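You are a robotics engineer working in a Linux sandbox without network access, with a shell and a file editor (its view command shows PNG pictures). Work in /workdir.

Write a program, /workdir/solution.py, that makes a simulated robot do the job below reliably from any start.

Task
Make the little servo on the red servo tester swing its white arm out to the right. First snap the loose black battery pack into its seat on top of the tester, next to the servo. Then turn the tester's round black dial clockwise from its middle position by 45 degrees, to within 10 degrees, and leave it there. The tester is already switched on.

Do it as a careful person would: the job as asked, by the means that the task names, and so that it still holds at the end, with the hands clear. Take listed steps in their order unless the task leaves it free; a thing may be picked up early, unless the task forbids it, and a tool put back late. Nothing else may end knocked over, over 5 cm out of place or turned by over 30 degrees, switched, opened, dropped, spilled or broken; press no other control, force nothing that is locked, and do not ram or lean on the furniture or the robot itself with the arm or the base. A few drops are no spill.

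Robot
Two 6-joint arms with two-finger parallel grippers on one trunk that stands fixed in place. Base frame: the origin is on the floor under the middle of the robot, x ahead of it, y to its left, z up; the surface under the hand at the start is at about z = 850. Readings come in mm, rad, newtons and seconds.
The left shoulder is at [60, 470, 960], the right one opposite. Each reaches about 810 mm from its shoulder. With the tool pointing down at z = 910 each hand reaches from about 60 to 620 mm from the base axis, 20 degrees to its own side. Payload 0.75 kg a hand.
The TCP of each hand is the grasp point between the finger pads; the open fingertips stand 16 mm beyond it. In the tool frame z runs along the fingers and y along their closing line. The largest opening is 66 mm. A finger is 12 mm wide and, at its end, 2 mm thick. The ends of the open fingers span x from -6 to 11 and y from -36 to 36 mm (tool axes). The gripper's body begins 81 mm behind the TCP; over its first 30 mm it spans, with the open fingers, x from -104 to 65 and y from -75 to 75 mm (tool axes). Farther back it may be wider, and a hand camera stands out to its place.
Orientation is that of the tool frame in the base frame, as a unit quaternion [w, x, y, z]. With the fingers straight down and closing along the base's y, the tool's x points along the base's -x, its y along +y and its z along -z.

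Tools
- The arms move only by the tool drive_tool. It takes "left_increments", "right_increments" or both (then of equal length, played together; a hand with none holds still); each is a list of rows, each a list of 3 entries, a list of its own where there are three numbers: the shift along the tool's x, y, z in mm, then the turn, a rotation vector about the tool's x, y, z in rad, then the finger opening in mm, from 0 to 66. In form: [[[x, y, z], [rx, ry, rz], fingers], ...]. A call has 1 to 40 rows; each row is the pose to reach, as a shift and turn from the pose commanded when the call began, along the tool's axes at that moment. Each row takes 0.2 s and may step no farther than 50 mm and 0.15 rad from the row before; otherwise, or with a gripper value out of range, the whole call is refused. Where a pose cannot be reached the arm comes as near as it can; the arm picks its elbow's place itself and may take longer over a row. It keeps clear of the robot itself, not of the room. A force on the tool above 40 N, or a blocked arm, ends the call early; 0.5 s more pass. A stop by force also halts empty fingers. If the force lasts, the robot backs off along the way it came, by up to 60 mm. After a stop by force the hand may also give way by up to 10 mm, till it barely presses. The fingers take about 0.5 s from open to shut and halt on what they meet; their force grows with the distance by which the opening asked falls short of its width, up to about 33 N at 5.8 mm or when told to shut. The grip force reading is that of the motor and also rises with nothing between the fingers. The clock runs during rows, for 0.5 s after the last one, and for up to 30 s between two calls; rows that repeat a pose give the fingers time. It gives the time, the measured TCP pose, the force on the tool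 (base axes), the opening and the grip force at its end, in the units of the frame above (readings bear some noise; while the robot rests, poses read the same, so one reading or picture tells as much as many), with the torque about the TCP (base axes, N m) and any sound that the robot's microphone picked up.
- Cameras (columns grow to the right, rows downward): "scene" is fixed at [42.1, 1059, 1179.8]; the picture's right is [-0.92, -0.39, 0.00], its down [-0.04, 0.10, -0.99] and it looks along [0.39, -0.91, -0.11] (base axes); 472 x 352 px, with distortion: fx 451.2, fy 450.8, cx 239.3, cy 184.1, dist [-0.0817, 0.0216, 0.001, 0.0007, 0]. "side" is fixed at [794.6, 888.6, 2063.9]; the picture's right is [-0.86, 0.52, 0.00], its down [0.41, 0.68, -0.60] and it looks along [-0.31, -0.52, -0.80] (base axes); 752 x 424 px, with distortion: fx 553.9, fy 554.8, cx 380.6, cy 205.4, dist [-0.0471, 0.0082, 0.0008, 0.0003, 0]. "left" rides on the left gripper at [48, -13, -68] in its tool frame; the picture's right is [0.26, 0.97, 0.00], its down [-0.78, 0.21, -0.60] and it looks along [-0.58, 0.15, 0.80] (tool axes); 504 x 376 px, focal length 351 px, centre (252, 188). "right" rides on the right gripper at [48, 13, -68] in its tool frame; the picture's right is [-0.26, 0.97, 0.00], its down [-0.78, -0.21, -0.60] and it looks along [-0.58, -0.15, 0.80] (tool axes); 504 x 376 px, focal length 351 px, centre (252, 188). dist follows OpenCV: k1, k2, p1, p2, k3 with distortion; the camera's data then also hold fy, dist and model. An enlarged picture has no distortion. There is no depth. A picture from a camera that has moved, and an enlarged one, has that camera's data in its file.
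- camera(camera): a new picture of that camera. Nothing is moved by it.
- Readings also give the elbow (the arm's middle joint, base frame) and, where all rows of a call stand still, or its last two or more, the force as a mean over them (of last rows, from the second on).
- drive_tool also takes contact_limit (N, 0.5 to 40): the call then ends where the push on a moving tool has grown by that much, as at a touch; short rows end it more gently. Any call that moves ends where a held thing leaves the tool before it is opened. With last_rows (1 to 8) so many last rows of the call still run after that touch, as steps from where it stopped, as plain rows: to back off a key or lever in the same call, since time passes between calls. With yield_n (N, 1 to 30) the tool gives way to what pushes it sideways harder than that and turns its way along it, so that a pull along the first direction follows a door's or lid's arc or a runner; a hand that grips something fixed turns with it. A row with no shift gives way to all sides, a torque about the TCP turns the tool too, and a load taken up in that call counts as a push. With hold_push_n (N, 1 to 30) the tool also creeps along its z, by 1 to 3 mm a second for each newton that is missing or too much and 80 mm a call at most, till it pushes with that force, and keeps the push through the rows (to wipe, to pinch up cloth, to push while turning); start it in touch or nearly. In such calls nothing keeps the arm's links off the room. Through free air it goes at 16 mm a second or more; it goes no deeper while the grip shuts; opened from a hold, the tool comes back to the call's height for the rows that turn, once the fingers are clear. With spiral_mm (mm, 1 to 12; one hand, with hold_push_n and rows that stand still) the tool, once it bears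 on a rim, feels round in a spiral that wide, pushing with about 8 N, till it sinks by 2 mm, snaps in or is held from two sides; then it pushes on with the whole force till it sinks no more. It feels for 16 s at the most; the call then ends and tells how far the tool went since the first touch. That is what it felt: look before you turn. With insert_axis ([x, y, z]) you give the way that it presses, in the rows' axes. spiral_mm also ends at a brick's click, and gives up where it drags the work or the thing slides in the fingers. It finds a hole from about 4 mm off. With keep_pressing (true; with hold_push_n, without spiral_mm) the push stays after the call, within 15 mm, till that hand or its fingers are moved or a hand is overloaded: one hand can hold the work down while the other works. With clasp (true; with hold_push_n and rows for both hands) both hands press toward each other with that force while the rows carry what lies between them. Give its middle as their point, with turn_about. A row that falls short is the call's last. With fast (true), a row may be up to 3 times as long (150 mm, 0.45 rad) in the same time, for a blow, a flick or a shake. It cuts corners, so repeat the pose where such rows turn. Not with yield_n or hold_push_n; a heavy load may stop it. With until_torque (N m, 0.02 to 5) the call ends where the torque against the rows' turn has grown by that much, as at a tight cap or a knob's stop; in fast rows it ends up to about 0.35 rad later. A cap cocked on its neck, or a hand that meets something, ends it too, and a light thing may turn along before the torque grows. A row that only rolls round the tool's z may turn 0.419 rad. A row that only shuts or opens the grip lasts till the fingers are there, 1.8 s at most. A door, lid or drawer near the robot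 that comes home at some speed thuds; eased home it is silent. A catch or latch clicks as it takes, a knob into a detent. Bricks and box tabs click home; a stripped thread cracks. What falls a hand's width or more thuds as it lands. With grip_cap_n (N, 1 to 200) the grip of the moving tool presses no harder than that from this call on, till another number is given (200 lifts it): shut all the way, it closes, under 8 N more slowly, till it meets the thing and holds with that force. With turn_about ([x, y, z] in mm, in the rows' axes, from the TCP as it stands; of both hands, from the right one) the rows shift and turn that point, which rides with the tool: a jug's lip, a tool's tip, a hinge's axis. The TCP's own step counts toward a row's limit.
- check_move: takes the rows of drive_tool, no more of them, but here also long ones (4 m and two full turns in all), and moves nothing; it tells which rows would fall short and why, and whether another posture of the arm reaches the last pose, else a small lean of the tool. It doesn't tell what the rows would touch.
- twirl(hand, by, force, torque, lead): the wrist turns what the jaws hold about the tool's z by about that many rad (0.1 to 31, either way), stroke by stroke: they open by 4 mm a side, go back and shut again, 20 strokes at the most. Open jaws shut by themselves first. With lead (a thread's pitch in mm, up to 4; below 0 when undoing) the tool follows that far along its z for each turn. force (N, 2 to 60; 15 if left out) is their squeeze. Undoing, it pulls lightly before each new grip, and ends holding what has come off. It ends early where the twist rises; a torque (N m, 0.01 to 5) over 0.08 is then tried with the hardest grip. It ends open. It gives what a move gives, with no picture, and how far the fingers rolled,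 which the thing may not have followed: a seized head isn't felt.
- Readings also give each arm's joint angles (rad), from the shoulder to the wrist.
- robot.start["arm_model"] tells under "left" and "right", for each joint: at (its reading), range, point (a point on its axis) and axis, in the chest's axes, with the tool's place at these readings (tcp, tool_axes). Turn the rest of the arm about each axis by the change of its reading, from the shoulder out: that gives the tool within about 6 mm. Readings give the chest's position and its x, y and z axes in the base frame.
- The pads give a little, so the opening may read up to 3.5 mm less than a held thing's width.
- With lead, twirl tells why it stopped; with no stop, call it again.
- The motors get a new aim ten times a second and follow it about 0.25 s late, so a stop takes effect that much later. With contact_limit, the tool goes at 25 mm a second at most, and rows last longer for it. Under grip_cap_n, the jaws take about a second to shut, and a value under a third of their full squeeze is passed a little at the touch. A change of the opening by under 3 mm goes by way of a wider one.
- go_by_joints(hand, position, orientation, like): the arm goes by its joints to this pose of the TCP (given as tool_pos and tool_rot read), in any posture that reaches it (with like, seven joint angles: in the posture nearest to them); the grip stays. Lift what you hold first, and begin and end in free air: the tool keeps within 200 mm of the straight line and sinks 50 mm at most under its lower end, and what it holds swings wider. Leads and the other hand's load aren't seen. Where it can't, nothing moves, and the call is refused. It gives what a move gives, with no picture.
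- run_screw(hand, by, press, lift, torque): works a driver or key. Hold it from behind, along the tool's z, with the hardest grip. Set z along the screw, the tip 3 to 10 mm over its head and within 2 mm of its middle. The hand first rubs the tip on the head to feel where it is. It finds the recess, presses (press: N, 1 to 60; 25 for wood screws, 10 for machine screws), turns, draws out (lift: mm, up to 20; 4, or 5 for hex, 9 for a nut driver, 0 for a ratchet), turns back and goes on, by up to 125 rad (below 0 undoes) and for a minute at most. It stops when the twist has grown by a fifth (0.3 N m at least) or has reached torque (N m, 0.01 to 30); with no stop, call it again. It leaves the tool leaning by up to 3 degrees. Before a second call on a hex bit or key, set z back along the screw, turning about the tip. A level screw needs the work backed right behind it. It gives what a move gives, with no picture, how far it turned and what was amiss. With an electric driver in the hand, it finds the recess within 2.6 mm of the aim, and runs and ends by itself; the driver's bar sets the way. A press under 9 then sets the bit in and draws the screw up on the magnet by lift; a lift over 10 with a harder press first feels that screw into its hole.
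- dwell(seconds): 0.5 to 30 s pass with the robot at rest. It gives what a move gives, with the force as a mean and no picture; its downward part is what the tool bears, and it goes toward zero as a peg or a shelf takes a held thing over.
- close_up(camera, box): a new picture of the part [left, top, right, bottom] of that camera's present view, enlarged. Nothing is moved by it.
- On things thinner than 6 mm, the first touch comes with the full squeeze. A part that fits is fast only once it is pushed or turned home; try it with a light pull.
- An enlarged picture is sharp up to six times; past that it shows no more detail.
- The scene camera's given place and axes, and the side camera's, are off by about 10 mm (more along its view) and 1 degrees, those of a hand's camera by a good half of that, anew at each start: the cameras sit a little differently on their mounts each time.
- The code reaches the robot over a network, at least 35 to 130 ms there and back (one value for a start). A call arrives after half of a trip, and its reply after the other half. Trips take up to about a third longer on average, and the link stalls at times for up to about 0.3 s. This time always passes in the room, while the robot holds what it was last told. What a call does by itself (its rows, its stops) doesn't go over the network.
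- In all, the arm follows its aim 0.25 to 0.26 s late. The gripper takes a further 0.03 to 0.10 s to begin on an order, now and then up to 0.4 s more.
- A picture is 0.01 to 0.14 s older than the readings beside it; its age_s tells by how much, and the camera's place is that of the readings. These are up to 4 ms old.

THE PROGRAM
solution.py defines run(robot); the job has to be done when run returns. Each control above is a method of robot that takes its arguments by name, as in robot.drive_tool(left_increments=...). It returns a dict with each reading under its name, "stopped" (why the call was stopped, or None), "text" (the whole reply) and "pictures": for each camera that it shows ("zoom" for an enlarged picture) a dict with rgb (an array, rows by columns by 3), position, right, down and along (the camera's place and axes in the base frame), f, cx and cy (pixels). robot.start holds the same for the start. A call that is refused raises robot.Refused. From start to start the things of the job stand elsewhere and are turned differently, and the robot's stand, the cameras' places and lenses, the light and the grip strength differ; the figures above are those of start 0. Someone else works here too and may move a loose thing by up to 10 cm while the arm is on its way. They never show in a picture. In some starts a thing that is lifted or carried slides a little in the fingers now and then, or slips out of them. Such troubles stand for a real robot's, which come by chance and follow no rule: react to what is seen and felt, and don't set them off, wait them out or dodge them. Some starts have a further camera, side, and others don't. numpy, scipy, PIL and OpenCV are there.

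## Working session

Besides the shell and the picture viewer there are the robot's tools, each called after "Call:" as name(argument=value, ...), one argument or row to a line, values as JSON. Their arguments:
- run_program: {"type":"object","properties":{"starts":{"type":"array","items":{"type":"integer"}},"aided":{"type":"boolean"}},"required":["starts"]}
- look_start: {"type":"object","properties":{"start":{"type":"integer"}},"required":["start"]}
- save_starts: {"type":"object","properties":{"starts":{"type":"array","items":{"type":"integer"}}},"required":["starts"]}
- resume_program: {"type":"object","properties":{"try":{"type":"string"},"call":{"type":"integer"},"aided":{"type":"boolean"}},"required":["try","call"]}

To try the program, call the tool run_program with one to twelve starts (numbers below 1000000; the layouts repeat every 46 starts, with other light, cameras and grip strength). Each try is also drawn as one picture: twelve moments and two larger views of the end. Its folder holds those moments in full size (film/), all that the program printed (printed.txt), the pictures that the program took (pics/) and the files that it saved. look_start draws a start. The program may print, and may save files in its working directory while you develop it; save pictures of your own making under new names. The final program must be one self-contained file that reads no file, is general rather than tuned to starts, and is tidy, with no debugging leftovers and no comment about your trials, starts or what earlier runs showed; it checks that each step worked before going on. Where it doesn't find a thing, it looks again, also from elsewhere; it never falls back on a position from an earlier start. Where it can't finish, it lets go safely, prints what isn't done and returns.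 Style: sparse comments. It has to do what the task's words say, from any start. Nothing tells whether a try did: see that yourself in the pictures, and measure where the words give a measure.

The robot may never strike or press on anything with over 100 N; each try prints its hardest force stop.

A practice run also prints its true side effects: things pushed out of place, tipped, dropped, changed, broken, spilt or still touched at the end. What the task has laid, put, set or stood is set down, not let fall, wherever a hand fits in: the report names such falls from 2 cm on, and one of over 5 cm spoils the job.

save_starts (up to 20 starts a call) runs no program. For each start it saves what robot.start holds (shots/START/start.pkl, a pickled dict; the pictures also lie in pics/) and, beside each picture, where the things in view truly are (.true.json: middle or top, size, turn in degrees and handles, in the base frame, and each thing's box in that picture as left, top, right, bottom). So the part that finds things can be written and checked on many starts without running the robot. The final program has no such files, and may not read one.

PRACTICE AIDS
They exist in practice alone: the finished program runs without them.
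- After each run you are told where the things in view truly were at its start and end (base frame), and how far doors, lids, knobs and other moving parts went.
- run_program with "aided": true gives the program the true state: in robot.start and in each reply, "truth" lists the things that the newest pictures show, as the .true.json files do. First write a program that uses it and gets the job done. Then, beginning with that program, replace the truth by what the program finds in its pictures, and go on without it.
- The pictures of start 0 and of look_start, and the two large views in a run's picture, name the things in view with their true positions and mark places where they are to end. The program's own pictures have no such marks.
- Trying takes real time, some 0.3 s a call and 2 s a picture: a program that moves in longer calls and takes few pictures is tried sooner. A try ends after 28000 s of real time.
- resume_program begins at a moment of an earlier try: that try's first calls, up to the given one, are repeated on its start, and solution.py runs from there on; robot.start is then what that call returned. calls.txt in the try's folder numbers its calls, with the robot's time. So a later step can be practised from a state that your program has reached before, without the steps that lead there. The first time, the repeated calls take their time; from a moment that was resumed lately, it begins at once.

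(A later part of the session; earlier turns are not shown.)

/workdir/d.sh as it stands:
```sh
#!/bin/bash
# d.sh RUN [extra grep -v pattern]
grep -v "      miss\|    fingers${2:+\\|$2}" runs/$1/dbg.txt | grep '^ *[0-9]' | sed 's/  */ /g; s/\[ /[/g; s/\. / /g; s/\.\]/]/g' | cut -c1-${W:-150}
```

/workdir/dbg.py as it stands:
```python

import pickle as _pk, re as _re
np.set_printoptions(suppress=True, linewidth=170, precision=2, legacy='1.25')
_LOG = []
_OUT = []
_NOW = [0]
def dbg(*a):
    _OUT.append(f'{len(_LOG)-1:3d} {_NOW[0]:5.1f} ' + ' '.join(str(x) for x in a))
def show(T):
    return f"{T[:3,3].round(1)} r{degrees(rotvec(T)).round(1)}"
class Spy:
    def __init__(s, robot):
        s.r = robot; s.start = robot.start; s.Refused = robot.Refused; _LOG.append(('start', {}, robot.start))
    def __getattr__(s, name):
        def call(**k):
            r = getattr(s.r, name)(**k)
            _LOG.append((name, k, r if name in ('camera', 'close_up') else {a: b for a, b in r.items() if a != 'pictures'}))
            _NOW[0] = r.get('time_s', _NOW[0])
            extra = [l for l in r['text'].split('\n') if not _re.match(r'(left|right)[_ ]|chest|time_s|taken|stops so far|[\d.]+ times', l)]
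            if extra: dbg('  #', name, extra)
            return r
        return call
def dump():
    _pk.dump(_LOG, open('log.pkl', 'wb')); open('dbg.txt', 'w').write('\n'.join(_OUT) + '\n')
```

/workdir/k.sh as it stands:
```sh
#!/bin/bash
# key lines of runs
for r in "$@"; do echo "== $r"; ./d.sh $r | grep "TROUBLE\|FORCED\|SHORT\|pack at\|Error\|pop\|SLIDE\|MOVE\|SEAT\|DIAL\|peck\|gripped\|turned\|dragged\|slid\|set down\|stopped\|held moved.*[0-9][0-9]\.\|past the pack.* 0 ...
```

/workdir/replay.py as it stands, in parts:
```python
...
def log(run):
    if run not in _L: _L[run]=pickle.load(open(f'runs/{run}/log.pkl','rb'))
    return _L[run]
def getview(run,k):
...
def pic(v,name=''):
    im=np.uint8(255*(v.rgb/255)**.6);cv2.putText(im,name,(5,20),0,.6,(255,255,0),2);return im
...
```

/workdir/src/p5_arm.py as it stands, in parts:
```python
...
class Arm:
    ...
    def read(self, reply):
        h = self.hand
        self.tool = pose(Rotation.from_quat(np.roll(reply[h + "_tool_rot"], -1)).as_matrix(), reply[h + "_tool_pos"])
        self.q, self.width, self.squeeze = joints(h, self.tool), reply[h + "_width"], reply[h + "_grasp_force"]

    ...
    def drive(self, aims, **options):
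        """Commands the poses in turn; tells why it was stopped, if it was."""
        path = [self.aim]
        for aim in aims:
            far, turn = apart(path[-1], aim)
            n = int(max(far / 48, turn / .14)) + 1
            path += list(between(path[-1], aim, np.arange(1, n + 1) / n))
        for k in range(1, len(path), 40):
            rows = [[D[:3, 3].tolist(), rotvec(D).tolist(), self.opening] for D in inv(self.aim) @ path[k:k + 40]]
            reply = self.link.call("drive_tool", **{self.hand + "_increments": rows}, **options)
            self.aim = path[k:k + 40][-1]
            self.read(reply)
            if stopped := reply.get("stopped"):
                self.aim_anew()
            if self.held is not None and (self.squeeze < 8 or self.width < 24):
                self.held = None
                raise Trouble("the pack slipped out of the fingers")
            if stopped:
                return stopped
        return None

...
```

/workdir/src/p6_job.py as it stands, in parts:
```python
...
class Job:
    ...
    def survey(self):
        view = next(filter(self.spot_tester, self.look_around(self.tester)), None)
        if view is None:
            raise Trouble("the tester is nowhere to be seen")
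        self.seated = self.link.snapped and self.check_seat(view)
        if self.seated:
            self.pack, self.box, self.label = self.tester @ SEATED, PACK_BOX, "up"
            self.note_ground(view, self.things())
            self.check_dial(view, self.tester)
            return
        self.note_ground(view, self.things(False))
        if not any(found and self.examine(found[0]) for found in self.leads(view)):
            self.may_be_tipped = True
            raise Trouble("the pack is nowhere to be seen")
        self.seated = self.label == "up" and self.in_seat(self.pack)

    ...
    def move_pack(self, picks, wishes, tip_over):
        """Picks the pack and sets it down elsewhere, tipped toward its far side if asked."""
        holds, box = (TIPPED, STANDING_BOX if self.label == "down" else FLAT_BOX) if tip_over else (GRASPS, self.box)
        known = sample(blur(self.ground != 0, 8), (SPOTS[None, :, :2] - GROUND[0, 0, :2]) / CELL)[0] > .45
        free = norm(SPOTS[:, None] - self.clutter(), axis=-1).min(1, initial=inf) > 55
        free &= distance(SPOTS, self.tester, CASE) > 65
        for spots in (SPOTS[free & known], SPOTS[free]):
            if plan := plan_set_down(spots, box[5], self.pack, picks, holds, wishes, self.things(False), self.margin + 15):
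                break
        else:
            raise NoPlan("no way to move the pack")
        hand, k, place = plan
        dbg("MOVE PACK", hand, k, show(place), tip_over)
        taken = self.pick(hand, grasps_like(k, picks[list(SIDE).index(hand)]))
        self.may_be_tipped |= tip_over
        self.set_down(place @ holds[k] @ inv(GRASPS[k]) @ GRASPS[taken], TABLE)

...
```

```bash
cd /workdir && for s in 12 17 19 22 16; do ./k.sh 022_start$s | sed 's/\([0-9]*\) gripped [^|]*|//g; s/[0-9]* set down[^|]*|//g; s/ the pack slipped out of the fingers/ slip/g; s/ the pack is nowhere to be seen/ nowhere/g; s/ no way to move the pack/ noway/g; s/ r\[[^]]*\] -> [^|]*\(True\|False\)/ \1/g' | cut -c1-900; done; python3 - <<'E'
exec(open('replay.py').read())
ims=[]
for r,n in (('022_start12',2),('022_start17',2),('022_start19',2)):
    L=log(r);k=[int(l.split()[0]) for l in open(f'runs/{r}/dbg.txt') if 'FORCED' in l][0]
    ks=[j for j in range(k,len(L)) if L[j][0]=='camera'][:n]
    for j in ks:
        v,_=getview(r,j);ims.append(cv2.resize(pic(v,r[4:]+' '+str(j)),(400,298)))
cv2.imwrite('v/a.png',np.hstack([np.vstack(ims[i:i+2]) for i in (0,2,4)])[...,::-1])
E
```

```text
== 022_start12
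11 pack at [450 -246.5 865 ] r[0 0 -87.3] up|11 SLIDE ('right', 43) [-35.7 4.9 0 ]|20 slid [0 0.7 2.3]|25 dragged [-30 11 0]|30 pack at [456 -249.7 865 ] r[0 0 -89.2] up|30 SEAT ('right', 9) 2.6|48 FORCED DROP at [34.2 24.8 134.8]|50 TROUBLE slip|69 pack at [636.6 42 873 ] r[-0 -0 -96] side|69 TROUBLE noway|84 pack at [635.2 43.6 873 ] r[-0 -0 -100] side|84 MOVE PACK left 21 [460 80 873] r[-0 -0 -90] False|94 'stopped in row 6 (left hand)|97 'stopped in row 4 (left hand)|99 'stopped in row 4 (left hand)|101 'stopped in row 3 (left hand)|102 TROUBLE stopped in row 3 (left hand)|108 'stopped in row 6 (left hand)|111 'stopped in row 1 (left hand)|133 pack at [640.2 44.6 873 ] r[-0 -0 -98] side|133 TROUBLE noway|145 pack at [639.4 44.6 873 ] r[-0 -0 -98] side|145 TROUBLE noway|157 pack at [641.6 46.6 865 ] r[-0 -0 -98] down|157 TROUBLE noway|169 pack at [640.2 44.6 873 ] r[-0 -0 -98] side|16
== 022_start17
11 pack at [452.1 15.7 865 ] r[0 0 -89.3] up|11 SEAT ('left', 9) 2.4|21 'stopped in row 8 (left hand)|23 'stopped in row 4 (left hand)|25 'stopped in row 5 (left hand)|26 TROUBLE stopped in row 5 (left hand)|31 pack at [453.9 11.1 865 ] r[-0 -0 -90.7] up|31 SLIDE ('left', 34) [-19.8 -2.9 0 ]|39 slid [1.2 -2.4 -0.4]|44 dragged [-19.8 -2.8 0 ]|49 pack at [454.1 11.5 865 ] r[-0 -0 -90.7] up|49 SEAT ('left', 9) 1.8|66 held moved [-0.2 -0.6 -19.8]|68 FORCED DROP at [27.8 4.8 85.1]|70 TROUBLE slip|73 'stopped in row 3 (left hand)|75 'stopped in row 10 (left hand)|79 'stopped in row 3 (left hand)|159 TROUBLE nowhere|240 TROUBLE nowhere|314 TROUBLE nowhere|388 TROUBLE nowhere|466 TROUBLE nowhere|547 TROUBLE nowhere|621 TROUBLE nowhere|
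== 022_start19
11 pack at [460.4 -204.7 865 ] r[0 0 -87.9] up|11 SEAT ('right', 19) 0.7|28 'stopped in row 14 (right hand): the held thing left the tool; the commanded pose is now the measured one']|29 TROUBLE slip|44 pack at [532.6 -207.4 873 ] r[0 0 64] side|44 MOVE PACK right 9 [540 -240 865] r[0 0 -75] True|46 TROUBLE something has been moved|58 pack at [529.2 -208.6 873 ] r[0 0 64] side|58 MOVE PACK right 9 [540 -240 865] r[-0 -0 -105] True|62 TROUBLE something has been moved|70 pack at [527.2 -208.8 873 ] r[-0 -0 -126] side|70 MOVE PACK right 18 [540 -240 873] r[0 0 -15] False|95 pack at [539 -240 873] r[0 0 164] side|95 MOVE PACK right 29 [500 -240 873] r[0 0 135] False|118 pack at [502 -246 873] r[0 0 132] side|118 MOVE PACK right 9 [500 -280 865] r[0 0 165] True|138 pack at [501.1 -308.9 865 ] r[0 0 -18.8] up|138 SEAT ('right', 19) 0.4|157 'stopped in row 25 (right hand): the held thing left t
== 022_start22
11 pack at [454.1 -105.8 865 ] r[-0 -0 -91.3] up|11 SLIDE ('left', 182) [-31.5 -17.6 0 ]|21 slid [-2.7 2.7 1.7]|25 dragged [-29.7 -20.3 0 ]|30 pack at [451.7 -104.1 865 ] r[0 0 -88] up|30 MOVE PACK right 18 [460 -80 865] r[-0 -0 -120] False|57 pack at [459.7 -80.1 865 ] r[-0 -0 -118] up|57 SEAT ('left', 21) 1.0|74 FORCED DROP at [65.9 10.7 48.3]|76 TROUBLE slip|88 pack at [550.6 -16.4 873 ] r[-0 -0 -176] side|88 MOVE PACK right 32 [420 0 873] r[-0 -0 -90] False|93 TROUBLE something has been moved|103 pack at [539.2 -25 873 ] r[0 0 104] side|103 MOVE PACK right 41 [500 -40 873] r[0 0 90] False|130 pack at [495.8 -31.4 873 ] r[0 0 92] side|130 MOVE PACK right 9 [500 -40 865] r[0 0 -75] True|154 pack at [499.4 -40.2 865 ] r[0 0 102.6] up|154 MOVE PACK right 40 [460 -40 865] r[0 0 180] False|181 pack at [460.5 -34.7 865 ] r[-0 -0 -179.5] up|181 SEAT ('left', 21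) 1.0|204 peck [0 0] [0.1 -0.6 
== 022_start16
11 pack at [454.7 -163.9 865 ] r[0 0 -87.8] up|11 MOVE PACK right 18 [420 -160 865] r[-0 -0 -135] False|21 'stopped in row 14 (right hand): the held thing left the tool; the commanded pose is now the measured one']|22 TROUBLE slip|31 pack at [422.3 -168 865 ] r[-0 -0 -146.7] up|31 SEAT ('right', 41) 0.4|48 held moved [0.1 -1.4 -13.2]|49 FORCED DROP at [-8.7 72.9 110.9]|51 TROUBLE slip|63 pack at [411.6 -100.3 865 ] r[0 0 -55.1] up|63 MOVE PACK right 7 [420 -120 865] r[0 0 75] False|85 pack at [421.5 -131.9 865 ] r[0 0 73.3] up|85 SEAT ('right', 41) 0.6|104 past the pack [-0.1 -0 -0 ] r[0 0 -0] 0.15 2|107 peck [0 0] [-1.7 -0.2 5.6] False|109 past the pack [-0 -0 0] r[0 0 0] 0.0 0|109 TROUBLE a pose is out of the right arm's reach|125 pack at [422.5 -123.5 865 ] r[0 0 71.9] up|125 SEAT ('right', 41) 0.5|143 past the pack [0 -0.1 0 ] r[-0 -0 -0] 0.22 2|146 peck [0 0] [-0.9 0.5 5.2] True|154Traceback (most recent call last):
  File "<stdin>", line 4, in <module>
IndexError: list index out of range
```

View /workdir/v/a.png

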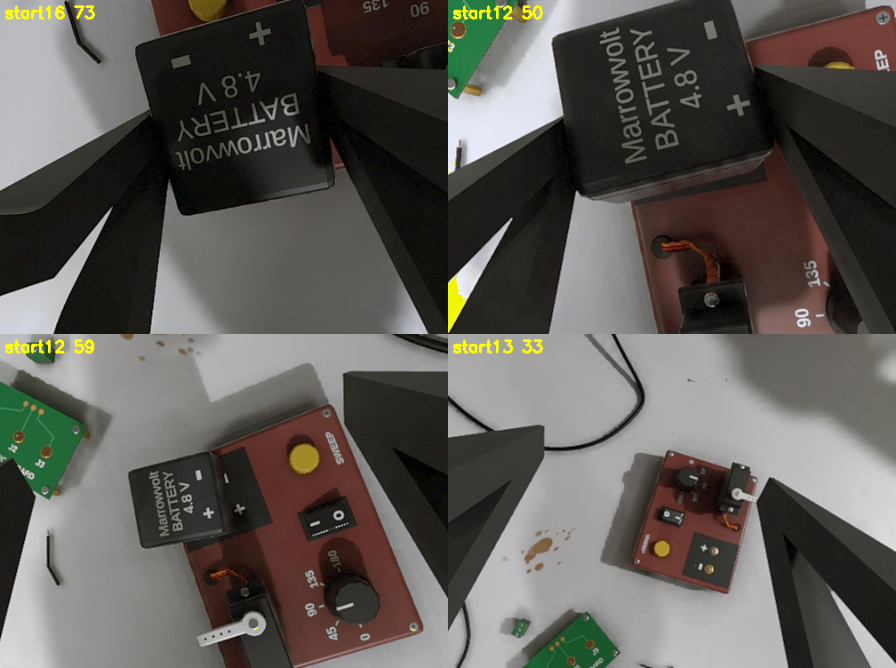

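```bash
cd /workdir; ls; wc -l src/*.py; cat build.py; ls runs 2>/dev/null | tail -20
```

```text
build.py
d.sh
dbg.py
ed.py
exp.py
exp_drop.py
exp_snap.py
exp_twist.py
forces.py
k.sh
kin.py
lags.py
lib.py
mk.py
mkset.py
mont.py
old
pics
pm.py
replay.py
runs
shots
solution.py
src
start0
t1.py
t10.py
t11.py
t12.py
t13.py
t14.py
t15.py
t16.py
t17.py
t18.py
t19.py
t2.py
t20.py
t21.py
t22.py
t23.py
t24.py
t25.py
t26.py
t3.py
t4.py
t5.py
t6.py
t7.py
t8.py
t9.py
tab.py
v
vis0.py
  164 src/p1_geom.py
   36 src/p2_shapes.py
  408 src/p3_vis.py
  202 src/p4_plan.py
  188 src/p5_arm.py
  495 src/p6_job.py
 1493 total
import sys,re
parts=[open(f'src/{n}.py').read() for n in ('p1_geom','p2_shapes','p3_vis','p4_plan','p5_arm','p6_job')]
code='\n'.join(parts)
if 'final' in sys.argv:
    code='\n'.join(l for l in code.split('\n') if not l.strip().startswith('dbg('))
else:
    code=code.replace('\ndef run(robot):','\ndef run_job(robot):')+open('dbg.py').read()+(open(sys.argv[1]).read() if len(sys.argv)>1 else '')+'''
def run(robot):
    try: run_job(Spy(robot))
    except Exception:
        import traceback; dbg(traceback.format_exc()); print('CRASH', traceback.format_exc()[-300:])
    dump()
'''
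open('solution.py','w').write(code)
019_start20
019_start35
019_start6
019_start7
019_start8
020_start3
021_start11
021_start12
021_start13
021_start15
021_start16
021_start18
021_start8
021_start9
022_start12
022_start16
022_start17
022_start19
022_start21
022_start22
```

```bash
cd /workdir; cat src/p6_job.py
```

```text
# ---------------------------------------------------------------- the job

DIAL_GOAL, DIAL_TOLERANCE = radians(45), radians(3.5)
CARRY_ROOM = 25
DOWN = np.array([0, 0, -1.])
LOOKOUTS = grid(400, 680, -450, 450, 140, TABLE).reshape(-1, 3)
PECKS = grid(-6, 6, -6, 6, .4)[..., :2]
SLIDES = shift(z=np.arange(-8, 25, 8))[:, None, None] @ ry(radians(range(-30, 31, 15)))[:, None] @ rz(radians([-7, 0, 7]))


class Job:
    def __init__(self, robot):
        self.link = Link(robot)
        self.arms = {hand: Arm(self.link, hand) for hand in SIDE}
        self.arm = None
        self.tester = self.grabbed_at = None
        self.dragged = np.eye(4)
        self.pack, self.box, self.label, self.way_back = None, PACK_BOX, "up", None
        self.ground = np.zeros(GROUND.shape[:2])
        self.may_be_tipped, self.seated, self.dial = False, False, None
        self.margin = 12

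    def things(self, pack=True):
        known = [(self.tester, TESTER_BOXES + SWUNG_HORN if self.seated else TESTER_BOXES)]
        known += [(self.pack, [self.box])] * (pack and (self.arm is None or self.arm.held is None))
        return [(at, boxes) for at, boxes in known if at is not None]

    def pack_rides(self):
        return self.pack is not None and self.pack[2, 3] > TESTER_TOP + 5

    def level_under(self, T):
        return TESTER_TOP if (abs(apply(inv(self.tester), T[:3, 3])[:2]) < CASE[0][1:4:2]).all() else TABLE

    def clutter(self):
        X = GROUND[self.ground < 0]
        return X[np.all([distance(X, at, boxes) > 15 for at, boxes in self.things()], 0)]

    def use(self, hand):
        if self.arm not in (None, self.arms[hand]):
            self.arm.park(self.things())
        self.arm = self.arms[hand]
        return self.arm

    def park(self):
        for arm in [self.arm] if self.arm else self.arms.values():
            with suppress(Trouble):
                arm.park(self.things())

    # ------------------------------------------------------------ finding things

    def look_at(self, target, far, direction=DOWN):
        """A view of the target from about that direction, or None where no hand gets there."""
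        costs = both_hands(view_costs, target, direction, far)
        for cost, (hand, arm) in zip(costs, self.arms.items()):
            cost += abs(joints(hand, view_poses(hand, target, far)) - arm.q).max(1) / 6 + .5 * (arm is not self.arm)
        if not (best := cheapest(costs)):
            return None
        self.use(best[0]).travel(view_poses(best[0], target, far)[best[1]], self.things(), 40)
        return self.arm.look()

    def look_around(self, near):
        """Views of the table, first of where the thing last was and then of what hasn't been seen."""
        targets = np.vstack([LOOKOUTS.mean(0) if near is None else np.r_[near[:2, 3], TABLE], LOOKOUTS])
        around = targets[:, None] + grid(-60, 60, -60, 60, 20).reshape(-1, 3)
        far, seen = norm(targets - targets[0], axis=1), np.zeros(around.shape[:2], bool)
        for _ in targets:
            k = np.argmin(far + 400 * seen.mean(1))
            far[k] = inf
            if view := self.look_at(targets[k], 380):
                seen |= view.shows(around)
                yield view

    def note_tester(self, T):
        """Takes a sighting of the tester; gives the correction that levels the hand's readings."""
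        C = levelling(T, self.arm.tool[:3, 3], TESTER_TOP)
        if self.pack_rides():
            self.pack = C @ T @ inv(self.tester) @ self.pack
        self.tester = C @ T
        if self.grabbed_at is not None:
            self.dragged, self.grabbed_at = self.dragged @ inv(self.grabbed_at) @ self.tester, None
        return C

    def tester_model(self):
        return LOADED_TESTER if self.link.snapped else BARE_TESTER

    def spot_tester(self, view):
        """Tells whether the view shows the tester, and if so levels the view by it."""
        if (T := search_tester(view, self.tester_model())) is not None:
            C = self.note_tester(T)
            view.at, view.blockers = C @ view.at, [(C @ at, boxes) for at, boxes in view.blockers]
            dbg("  tester at", show(self.tester))
        return T is not None

    def note_ground(self, view, things):
        seen = bare_ground(view, things)
        self.ground = np.where(seen, seen, self.ground)

    def spot_box(self, view, tester_seen, near=None):
        """Something like the pack, on the table or else on the tester."""
        def allowed(X):
            reach = np.min([norm(X - at, axis=-1) for at in SHOULDER.values()], 0)
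            return (reach < 790) & (near is None or near_to(near, 60)(X))

        def beside(X):
            return allowed(X) & (distance(X, self.tester @ shift(z=10), CASE) > (8 if tester_seen else 35))

        def on_top(X):
            free = (distance(X, self.tester @ shift(z=35), CASE) < 1) & (distance(X, self.tester, SERVO + DIAL) > 14)
            return allowed(X) & free & (distance(X, self.tester @ SEATED, [(0,) * 6]) > 30 * seat_is_bare(view, self.tester))

        return (search_box(view, TABLE, self.things(False), beside)
                or tester_seen and search_box(view, TESTER_TOP, [], on_top))

    def examine(self, T):
        """Looks at what may be the pack from nearer, to learn where it is and which way its label faces."""
        if not (view := self.look_at(T[:3, 3], 240)):
            return False
        T, box, _ = self.spot_box(view, self.spot_tester(view), T) or (T, None, 0)
        flat = shift(*T[:2, 3], TABLE + PACK_BOX[5] + 15 * (T[2, 3] > TESTER_TOP))
        zoom = self.arm.close_up(view, flat, (-60, 60, -60, 60, 0, 30))
        if (upright := search_label(zoom, variants(view, flat, (0, 20), range(0, 360, 10)), 40)) is not None:
            lying = shift(*upright[:2, 3], self.level_under(upright) + PACK_BOX[5]) @ rz(yaw(upright))
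            self.pack, self.box, self.label = upright if tilt(upright) > .2 else lying, PACK_BOX, "up"
            self.may_be_tipped = False
        elif not (box and self.may_be_tipped and self.examine_side(T, box)):
            return False
        self.note_ground(view, self.things())
        dbg("  pack at", show(self.pack), self.label)
        return True

    def examine_side(self, T, box):
        """Makes sure of a tipped pack by a slanting look; if it stands, its label is to face along its -x."""
        for pack in sorted((T, T @ rz(pi)), key=lambda U: -U[0, 0]):
            view = self.look_at(pack[:3, 3], 270, pack[:3, :3] @ [.7, 0, -.7])
            if view and (found := search_box(view, T[2, 3] - box[5], [], near_to(T, 45), [box])):
                face = pose(pack[:3, :3], found[0][:3, 3]) @ ry(-pi / 2)
                zoom = self.arm.close_up(view, face, (-35, 35, -35, 35, 0, 15))
                faces = search_label(zoom, variants(view, face, (-15, 0, 15), range(0, 360, 90)), 18) is not None
                self.pack, self.box = pack if faces else pack @ rz(pi), box
                self.label = "down" if box == FLAT_BOX else "side"
                return True
        return False

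    def in_seat(self, T):
        D = inv(self.tester @ SEATED) @ T
        return self.link.snapped and norm(D[:2, 3]) < 7 and abs(yaw(D)) < .2

    def check_seat(self, view):
        seat = self.tester @ SEATED
        T = search_label(self.arm.close_up(view, seat, (-30, 30, -30, 30, 0, 15)), variants(view, seat, (-8, 0, 8), 0), 8)
        dbg("  in seat", T is not None and show(inv(seat) @ T))
        return T is not None and self.in_seat(T)

    def check_dial(self, view, tester):
        zoom = self.arm.close_up(view, tester @ shift(*DIAL_AT), (-16, 16, -16, 16, 10, 18))
        if (angle := read_dial(zoom, tester)) is not None:
            self.dial = angle
        dbg("  dial", angle and round(degrees(angle), 1))
        return angle is not None

    def leads(self, view):
        """Places where the pack may be, the likeliest first."""
        leads = [self.spot_box(view, True)]
        if self.pack is None:
            leads += [self.spot_box(arm.first_view, False) for arm in self.arms.values()]
        else:
            leads += [(self.pack, self.box, inf)]
        yield from sorted(filter(None, leads), key=lambda lead: -lead[2])
        yield from (self.spot_box(view, self.spot_tester(view)) for view in self.look_around(self.pack))

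    def survey(self):
        view = next(filter(self.spot_tester, self.look_around(self.tester)), None)
        if view is None:
            raise Trouble("the tester is nowhere to be seen")
        self.seated = self.link.snapped and self.check_seat(view)
        if self.seated:
            self.pack, self.box, self.label = self.tester @ SEATED, PACK_BOX, "up"
            self.note_ground(view, self.things())
            self.check_dial(view, self.tester)
            return
        self.note_ground(view, self.things(False))
        if not any(found and self.examine(found[0]) for found in self.leads(view)):
            self.may_be_tipped = True
            raise Trouble("the pack is nowhere to be seen")
        self.seated = self.label == "up" and self.in_seat(self.pack)

    # ------------------------------------------------------------ coming up to things

    def see_tester(self, guess, by_pack=False):
        loose = self.pack_rides() and not self.link.snapped
        view = self.view = self.arm.look([(guess @ inv(self.tester) @ self.pack, [self.box])] if loose else [])
        T = search_tester(view, self.tester_model(), guess)
        if T is None and by_pack:
            T = search_label(view, variants(view, guess @ SEATED, (-15, 0, 15), (-10, 0, 10)), 25)
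            T = None if T is None else T @ inv(SEATED)
        if T is None:
            raise Trouble("the tester is not where it was")
        self.note_tester(T)
        return T

    def see_pack(self, guess):
        view, T = self.arm.look(), None
        if self.label == "up":
            T = search_label(view, guess, 8)
            if T is None:
                T = search_label(view, variants(view, guess, (-15, 0, 15), (-10, 0, 10)), 45)
        elif found := search_box(view, self.pack[2, 3] - self.box[5], [], near_to(guess, 45), [self.box]):
            period = pi if self.label == "side" else pi / 2
            T = found[0] @ rz(period * round(wrap(yaw(guess) - yaw(found[0])) / period))
        if T is None:
            raise Trouble("the pack is not where it was")
        self.pack = T if tilt(self.pack) > .2 else shift(*T[:2, 3], self.pack[2, 3]) @ rz(yaw(T))
        return T

    def close_in(self, hand, at, grips, costs, see, distances):
        """Measures a thing anew from each of the distances; gives its pose and the index of the best grip."""
        arm, k = self.use(hand), None
        for far in distances:
            cost = costs(at) + (0 if k is None else norm(grips - grips[k], axis=(1, 2)).clip(0, 1) * 3)
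            if cost.min() == inf:
                raise OutOfReach(f"the {hand} hand finds no grip within reach")
            k = cost.argmin()
            arm.travel(backed(at @ grips[k], far), self.things(), 30, at @ grips[k])
            guess, at = at, see(at)
            dbg("   close", hand, far, k, round(cost[k], 1), "jump", show(inv(guess) @ at), "q", arm.q)
            if (np.array(apart(guess, at)) > (50, .35)).any():
                raise Trouble("something has been moved")
        if abs(arm.q[5] + wrap(joints(hand, at @ grips[k])[5] - arm.q[5])) > HIGH[5] + .16:
            raise OutOfReach(f"the {hand} wrist can't turn far enough")
        return at, k

    # ------------------------------------------------------------ the pack

    def pick(self, hand, costs):
        pack, k = self.close_in(hand, self.pack, GRASPS, lambda at: costs + arm_cost(hand, at @ GRASPS, 0),
                                self.see_pack, (80, 30))
        arm = self.arm
        arm.grip(PACK_OPENING)
        arm.line(pack @ GRASPS[k])
        arm.grip(0)
        dbg("  gripped", arm.width, arm.squeeze, "off", show(inv(pack) @ arm.tool @ inv(GRASPS[k])))
        if min(abs(arm.width + 1 - side) for side in (30, 44, 48)) > 3.5:
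            raise Trouble("the fingers didn't close on the pack")
        arm.held, self.way_back = inv(arm.tool) @ pack, (arm.tool, self.bottom(pack))
        arm.line(pulled_in(hand, shift(z=20) @ arm.tool))
        if self.label == "up":
            self.check_held(arm.look())
        return k

    def check_held(self, view):
        arm = self.arm
        if (T := search_label(view, arm.tool @ SLIDES @ arm.held, 12)) is None:
            raise Trouble("the pack can't be made out between the fingers")
        dbg("   held moved", show(inv(arm.tool @ arm.held) @ T))
        arm.held = inv(arm.tool) @ T

    def bottom(self, pack):
        return apply(pack, lattice([self.box], 99))[:, 2].min()

    def set_down(self, tool, level):
        """Lowers the pack onto that level, with the hand in the given pose but for its height."""
        arm = self.arm

        def above(z):
            return shift(z=level + z - self.bottom(tool @ arm.held)) @ tool

        arm.travel(above(30), self.things(), CARRY_ROOM, tool)
        if self.label == "up":
            with suppress(Trouble):
                self.check_held(arm.look())
        arm.line(pulled_in(arm.hand, above(7)))
        arm.press(arm.tool[2, 3] - above(-3)[2, 3], 6)
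        dbg("  set down", show(inv(above(0)) @ arm.tool))
        self.pack, self.way_back = above(0) @ arm.held, None
        arm.release(PACK_OPENING)

    def move_pack(self, picks, wishes, tip_over):
        """Picks the pack and sets it down elsewhere, tipped toward its far side if asked."""
        holds, box = (TIPPED, STANDING_BOX if self.label == "down" else FLAT_BOX) if tip_over else (GRASPS, self.box)
        known = sample(blur(self.ground != 0, 8), (SPOTS[None, :, :2] - GROUND[0, 0, :2]) / CELL)[0] > .45
        free = norm(SPOTS[:, None] - self.clutter(), axis=-1).min(1, initial=inf) > 55
        free &= distance(SPOTS, self.tester, CASE) > 65
        for spots in (SPOTS[free & known], SPOTS[free]):
            if plan := plan_set_down(spots, box[5], self.pack, picks, holds, wishes, self.things(False), self.margin + 15):
                break
        else:
            raise NoPlan("no way to move the pack")
        hand, k, place = plan
        dbg("MOVE PACK", hand, k, show(place), tip_over)
        taken = self.pick(hand, grasps_like(k, picks[list(SIDE).index(hand)]))
        self.may_be_tipped |= tip_over
        self.set_down(place @ holds[k] @ inv(GRASPS[k]) @ GRASPS[taken], TABLE)

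    def seat_pack(self, hand, picks):
        """Measures the seat with the empty hand in its working posture, then fetches the pack."""
        tester, k = self.close_in(hand, self.tester, SEATED @ GRASPS, lambda at: picks + seat_costs(hand, at, 0),
                                  self.see_tester, (80, 40, 15))
        self.arm.line(pulled_in(hand, backed(self.arm.tool, 45)))
        self.pick(hand, grasps_like(k, picks + seat_costs(hand, tester, 0)))
        self.press_home(tester)

    def press_home(self, tester):
        """Presses the pack where its sockets are likeliest to meet the studs, until it snaps."""
        arm = self.arm

        def over(z, offset=(0, 0)):
            return tester @ shift(*offset, z) @ SEATED @ inv(arm.held)

        arm.travel(over(35), self.things(), CARRY_ROOM, over(0))
        chance, drift = np.exp(-norm(PECKS, axis=-1) ** 2 / 8), np.zeros(2)
        for peck in range(10):
            view = arm.look()
            self.check_held(view)
            view.blockers.append((arm.tool @ arm.held, [(-23, 23, -25, 25, -16, 16)]))
            seen, fits = fit_edges(BARE_TESTER, view, tester, (9, 6, 4, 2, 2), (1e6, 1e6, 2e4, 3, 3, 100))
            dbg("   past the pack", show(inv(tester @ SEATED) @ seen @ SEATED), round(fits.mean(), 2), fits.sum())
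            if fits.mean() < .25 and len(fits) > 15:
                raise Trouble("the tester is not where it was")
            if fits.mean() > .4 and apart(seen @ SEATED, tester @ SEATED)[0] > 2.5:
                tester = seen
            if clearance(self.tester @ inv(tester) @ over(0), self.things(), gripper_points(round(arm.width))) < -3:
                raise Trouble("the pack has slid too far in the fingers")
            target = PECKS.reshape(-1, 2)[blur(chance, 2).argmax()]
            arm.line(over(18, target - drift))
            arm.line(over(6, target - drift))
            landed = inv(tester @ SEATED) @ arm.tool @ arm.held
            arm.press(landed[2, 3] - 2, 10)
            dbg("  peck", target.round(1), show(landed), "->", show(inv(tester @ SEATED) @ arm.tool @ arm.held), self.link.snapped)
            if self.link.snapped:
                self.pack, self.way_back = self.tester @ SEATED, None
                return arm.release(PACK_OPENING)
            drift += .6 * (landed[:2, 3] - target)
            chance *= 1 - .9 * np.exp(-(norm(PECKS - landed[:2, 3], axis=-1) / 1.7) ** 4)
            arm.line(pulled_in(arm.hand, over(28)))
        raise Trouble("the pack didn't snap in")

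    def work_on_pack(self):
        self.link.snapped = False
        picks = grasp_room(self.pack, self.things(False)) + both_hands(arm_cost, self.pack @ GRASPS, self.margin)
        if self.label == "up":
            wishes = both_hands(seat_costs, self.tester, self.margin)
        else:
            wishes = np.tile(np.where((LEANS > .6) & ((HEADINGS == 0) | (self.label == "down")), 0, inf), (2, 1))
        best = cheapest(picks + wishes)
        if best and self.label == "up" and not self.pack_rides():
            dbg("SEAT", best, round((picks + wishes).min(), 1))
            self.seat_pack(best[0], picks[list(SIDE).index(best[0])])
        elif best and self.label != "up":
            self.move_pack(picks + wishes, None, True)
        else:
            self.move_pack(picks, wishes, False)

    # ------------------------------------------------------------ the tester

    def slide_tester(self, goals):
        """Slides the tester to the first of the goals that it can."""
        room, obstacles = handle_costs(self.tester, self.things(), self.seated), self.clutter()
        if not self.pack_rides():
            obstacles = np.vstack([obstacles, apply(self.pack, lattice([self.box], 20))])
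        for goal in itertools.islice(goals, 300):
            move = inv(self.tester) @ goal
            best = cheapest(room + both_hands(slide_costs, self.tester, move, self.margin / 2))
            if best and free_to_slide(self.tester, goal, obstacles):
                break
        else:
            raise NoPlan("no way to slide the tester")
        hand = best[0]
        dbg("SLIDE", best, show(move))
        tester, k = self.close_in(hand, self.tester, SLIDE_GRIPS, lambda at: room + slide_costs(hand, at, move, 0),
                                  partial(self.see_tester, by_pack=self.seated), (80, 30))
        arm = self.arm
        arm.grip(SLIDE_OPENINGS[k])
        arm.line(tester @ SLIDE_GRIPS[k])
        self.grabbed_at = self.tester
        arm.grip(0, 20)
        dbg("  gripped servo", arm.width, arm.squeeze)
        if arm.width < 14:
            raise Trouble("the fingers didn't get hold of the tester")
        end = tester @ move @ SLIDE_GRIPS[k]
        stages = int(apart(arm.tool, end)[0] / 15) + 1 if BY_PACK[k] else 1
        for T in between(arm.tool, shift(z=-1) @ end, np.arange(1, stages + 1) / stages):
            if BY_PACK[k]:
                self.keep_seated()
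            arm.line(pulled_in(hand, T), free=False)
        dbg("  slid", show(inv(end) @ arm.tool))
        guess = arm.tool @ inv(SLIDE_GRIPS[k])
        if BY_PACK[k]:
            self.keep_seated()
        arm.release(SLIDE_OPENINGS[k])
        self.see_tester(guess, self.seated)
        dbg("  dragged", show(self.dragged))

    def keep_seated(self):
        if not self.link.snapped:
            self.arm.press(3, 10)
        if not self.link.snapped:
            raise Trouble("the pack has come loose")

    def turn_dial(self):
        angle = (self.dial or 0) - DIAL_GOAL
        best = cheapest(both_hands(stroke_costs, self.tester, angle, self.margin))
        if not best:
            raise Trouble("the dial is out of reach")
        hand = best[0]
        dbg("DIAL", best, round(degrees(angle)))
        tester, k = self.close_in(hand, self.tester, DIAL_GRIPS, lambda at: stroke_costs(hand, at, angle, 0).min(0),
                                  self.see_tester, (80, 32))
        arm = self.arm
        if self.check_dial(self.view, tester) and abs(self.dial - DIAL_GOAL - angle) > radians(8):
            return
        part = DIAL_STEP * (stroke_costs(hand, tester, angle, 0)[:, k].argmin() + 1.5)
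        part = np.clip((self.dial or 0) - DIAL_GOAL, -part, part)
        arm.grip(DIAL_OPENING)
        arm.line(tester @ DIAL_GRIPS[k])
        arm.grip(0, 12)
        dbg("  gripped dial", arm.width, arm.squeeze, "off", show(inv(tester @ DIAL_GRIPS[k]) @ arm.tool))
        if not 16 < arm.width < 30:
            raise Trouble("the fingers didn't close on the dial")
        axis, start = tester @ shift(*DIAL_AT), arm.tool
        turns = np.linspace(0, part, int(abs(part) / radians(3)) + 3)[1:]
        arm.play(arm.angles([pulled_in(hand, T) for T in shift(z=-1) @ axis @ rz(turns) @ inv(axis) @ start], arm.q[5]), False)
        self.dial = (self.dial or 0) - yaw(inv(axis) @ arm.tool @ inv(start) @ axis)
        dbg("  turned", round(degrees(part)), "->", round(degrees(self.dial), 1))
        arm.release(DIAL_OPENING)

    # ------------------------------------------------------------ all of it

    def dial_is_set(self):
        return self.dial is not None and abs(self.dial - DIAL_GOAL) < DIAL_TOLERANCE

    def undone(self):
        wants = [("the pack is not snapped into its seat", self.seated),
                 ("the dial is not at 45 degrees", self.dial_is_set()),
                 ("the tester is not back in its place", displacement(self.dragged) < 1)]
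        return [what for what, done in wants if not done]

    def step(self):
        home = self.tester @ inv(self.dragged)
        if self.seated and self.dial_is_set():
            return self.slide_tester(ways_back(self.tester, home))
        room = grasp_room(self.pack, self.things(False))

        def in_reach(tester, margin):
            if self.seated:
                return dial_in_reach(tester, margin)
            picks = room + both_hands(arm_cost, tester @ inv(self.tester) @ self.pack @ GRASPS, margin)
            return (picks.min() < inf or not self.pack_rides()) and seat_in_reach(tester, margin)

        if not in_reach(self.tester, self.margin):
            try:
                places = nearer_places(home, self.seated, self.margin + 10)
                return self.slide_tester(T for T in places if in_reach(T, self.margin + 10))
            except NoPlan:
                self.margin = 0
        return self.turn_dial() if self.seated else self.work_on_pack()

    def let_go(self):
        """Sets down what is held, opens the fingers and takes the hand away."""
        if not (arm := self.arm):
            return
        for back in (True, True, False):
            with suppress(Trouble):
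                if arm.held is not None and not self.link.snapped:
                    self.set_down(*self.way_back if back else (arm.tool, self.level_under(arm.tool)))
        if self.way_back:
            self.pack = shift(*arm.tool[:2, 3], self.level_under(arm.tool) + PACK_BOX[5])
            self.way_back, self.may_be_tipped = None, True
        with suppress(Trouble):
            if arm.opening < OPEN or arm.tool[2, 3] < TESTER_TOP + 70:
                arm.release(np.clip(arm.width + 14, DIAL_OPENING, OPEN))


def run(robot):
    job, setbacks = Job(robot), []
    job.park()
    for _ in range(30):
        try:
            job.survey()
            if not job.undone():
                break
            job.step()
        except Trouble as trouble:
            dbg("TROUBLE", trouble)
            dbg(print("Setback:", str(trouble)[:70]))
            setbacks.append(trouble)
            job.margin = 0 if isinstance(trouble, NoPlan) else min(job.margin + 6 * isinstance(trouble, OutOfReach), 30)
            job.let_go()
            if len(setbacks) > 8:
                break
    job.park()
    if job.undone():
        print("Not done:", "; ".join(job.undone()), *[f"({trouble})" for trouble in setbacks[-1:]])
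    else:
        print("Done.")
```

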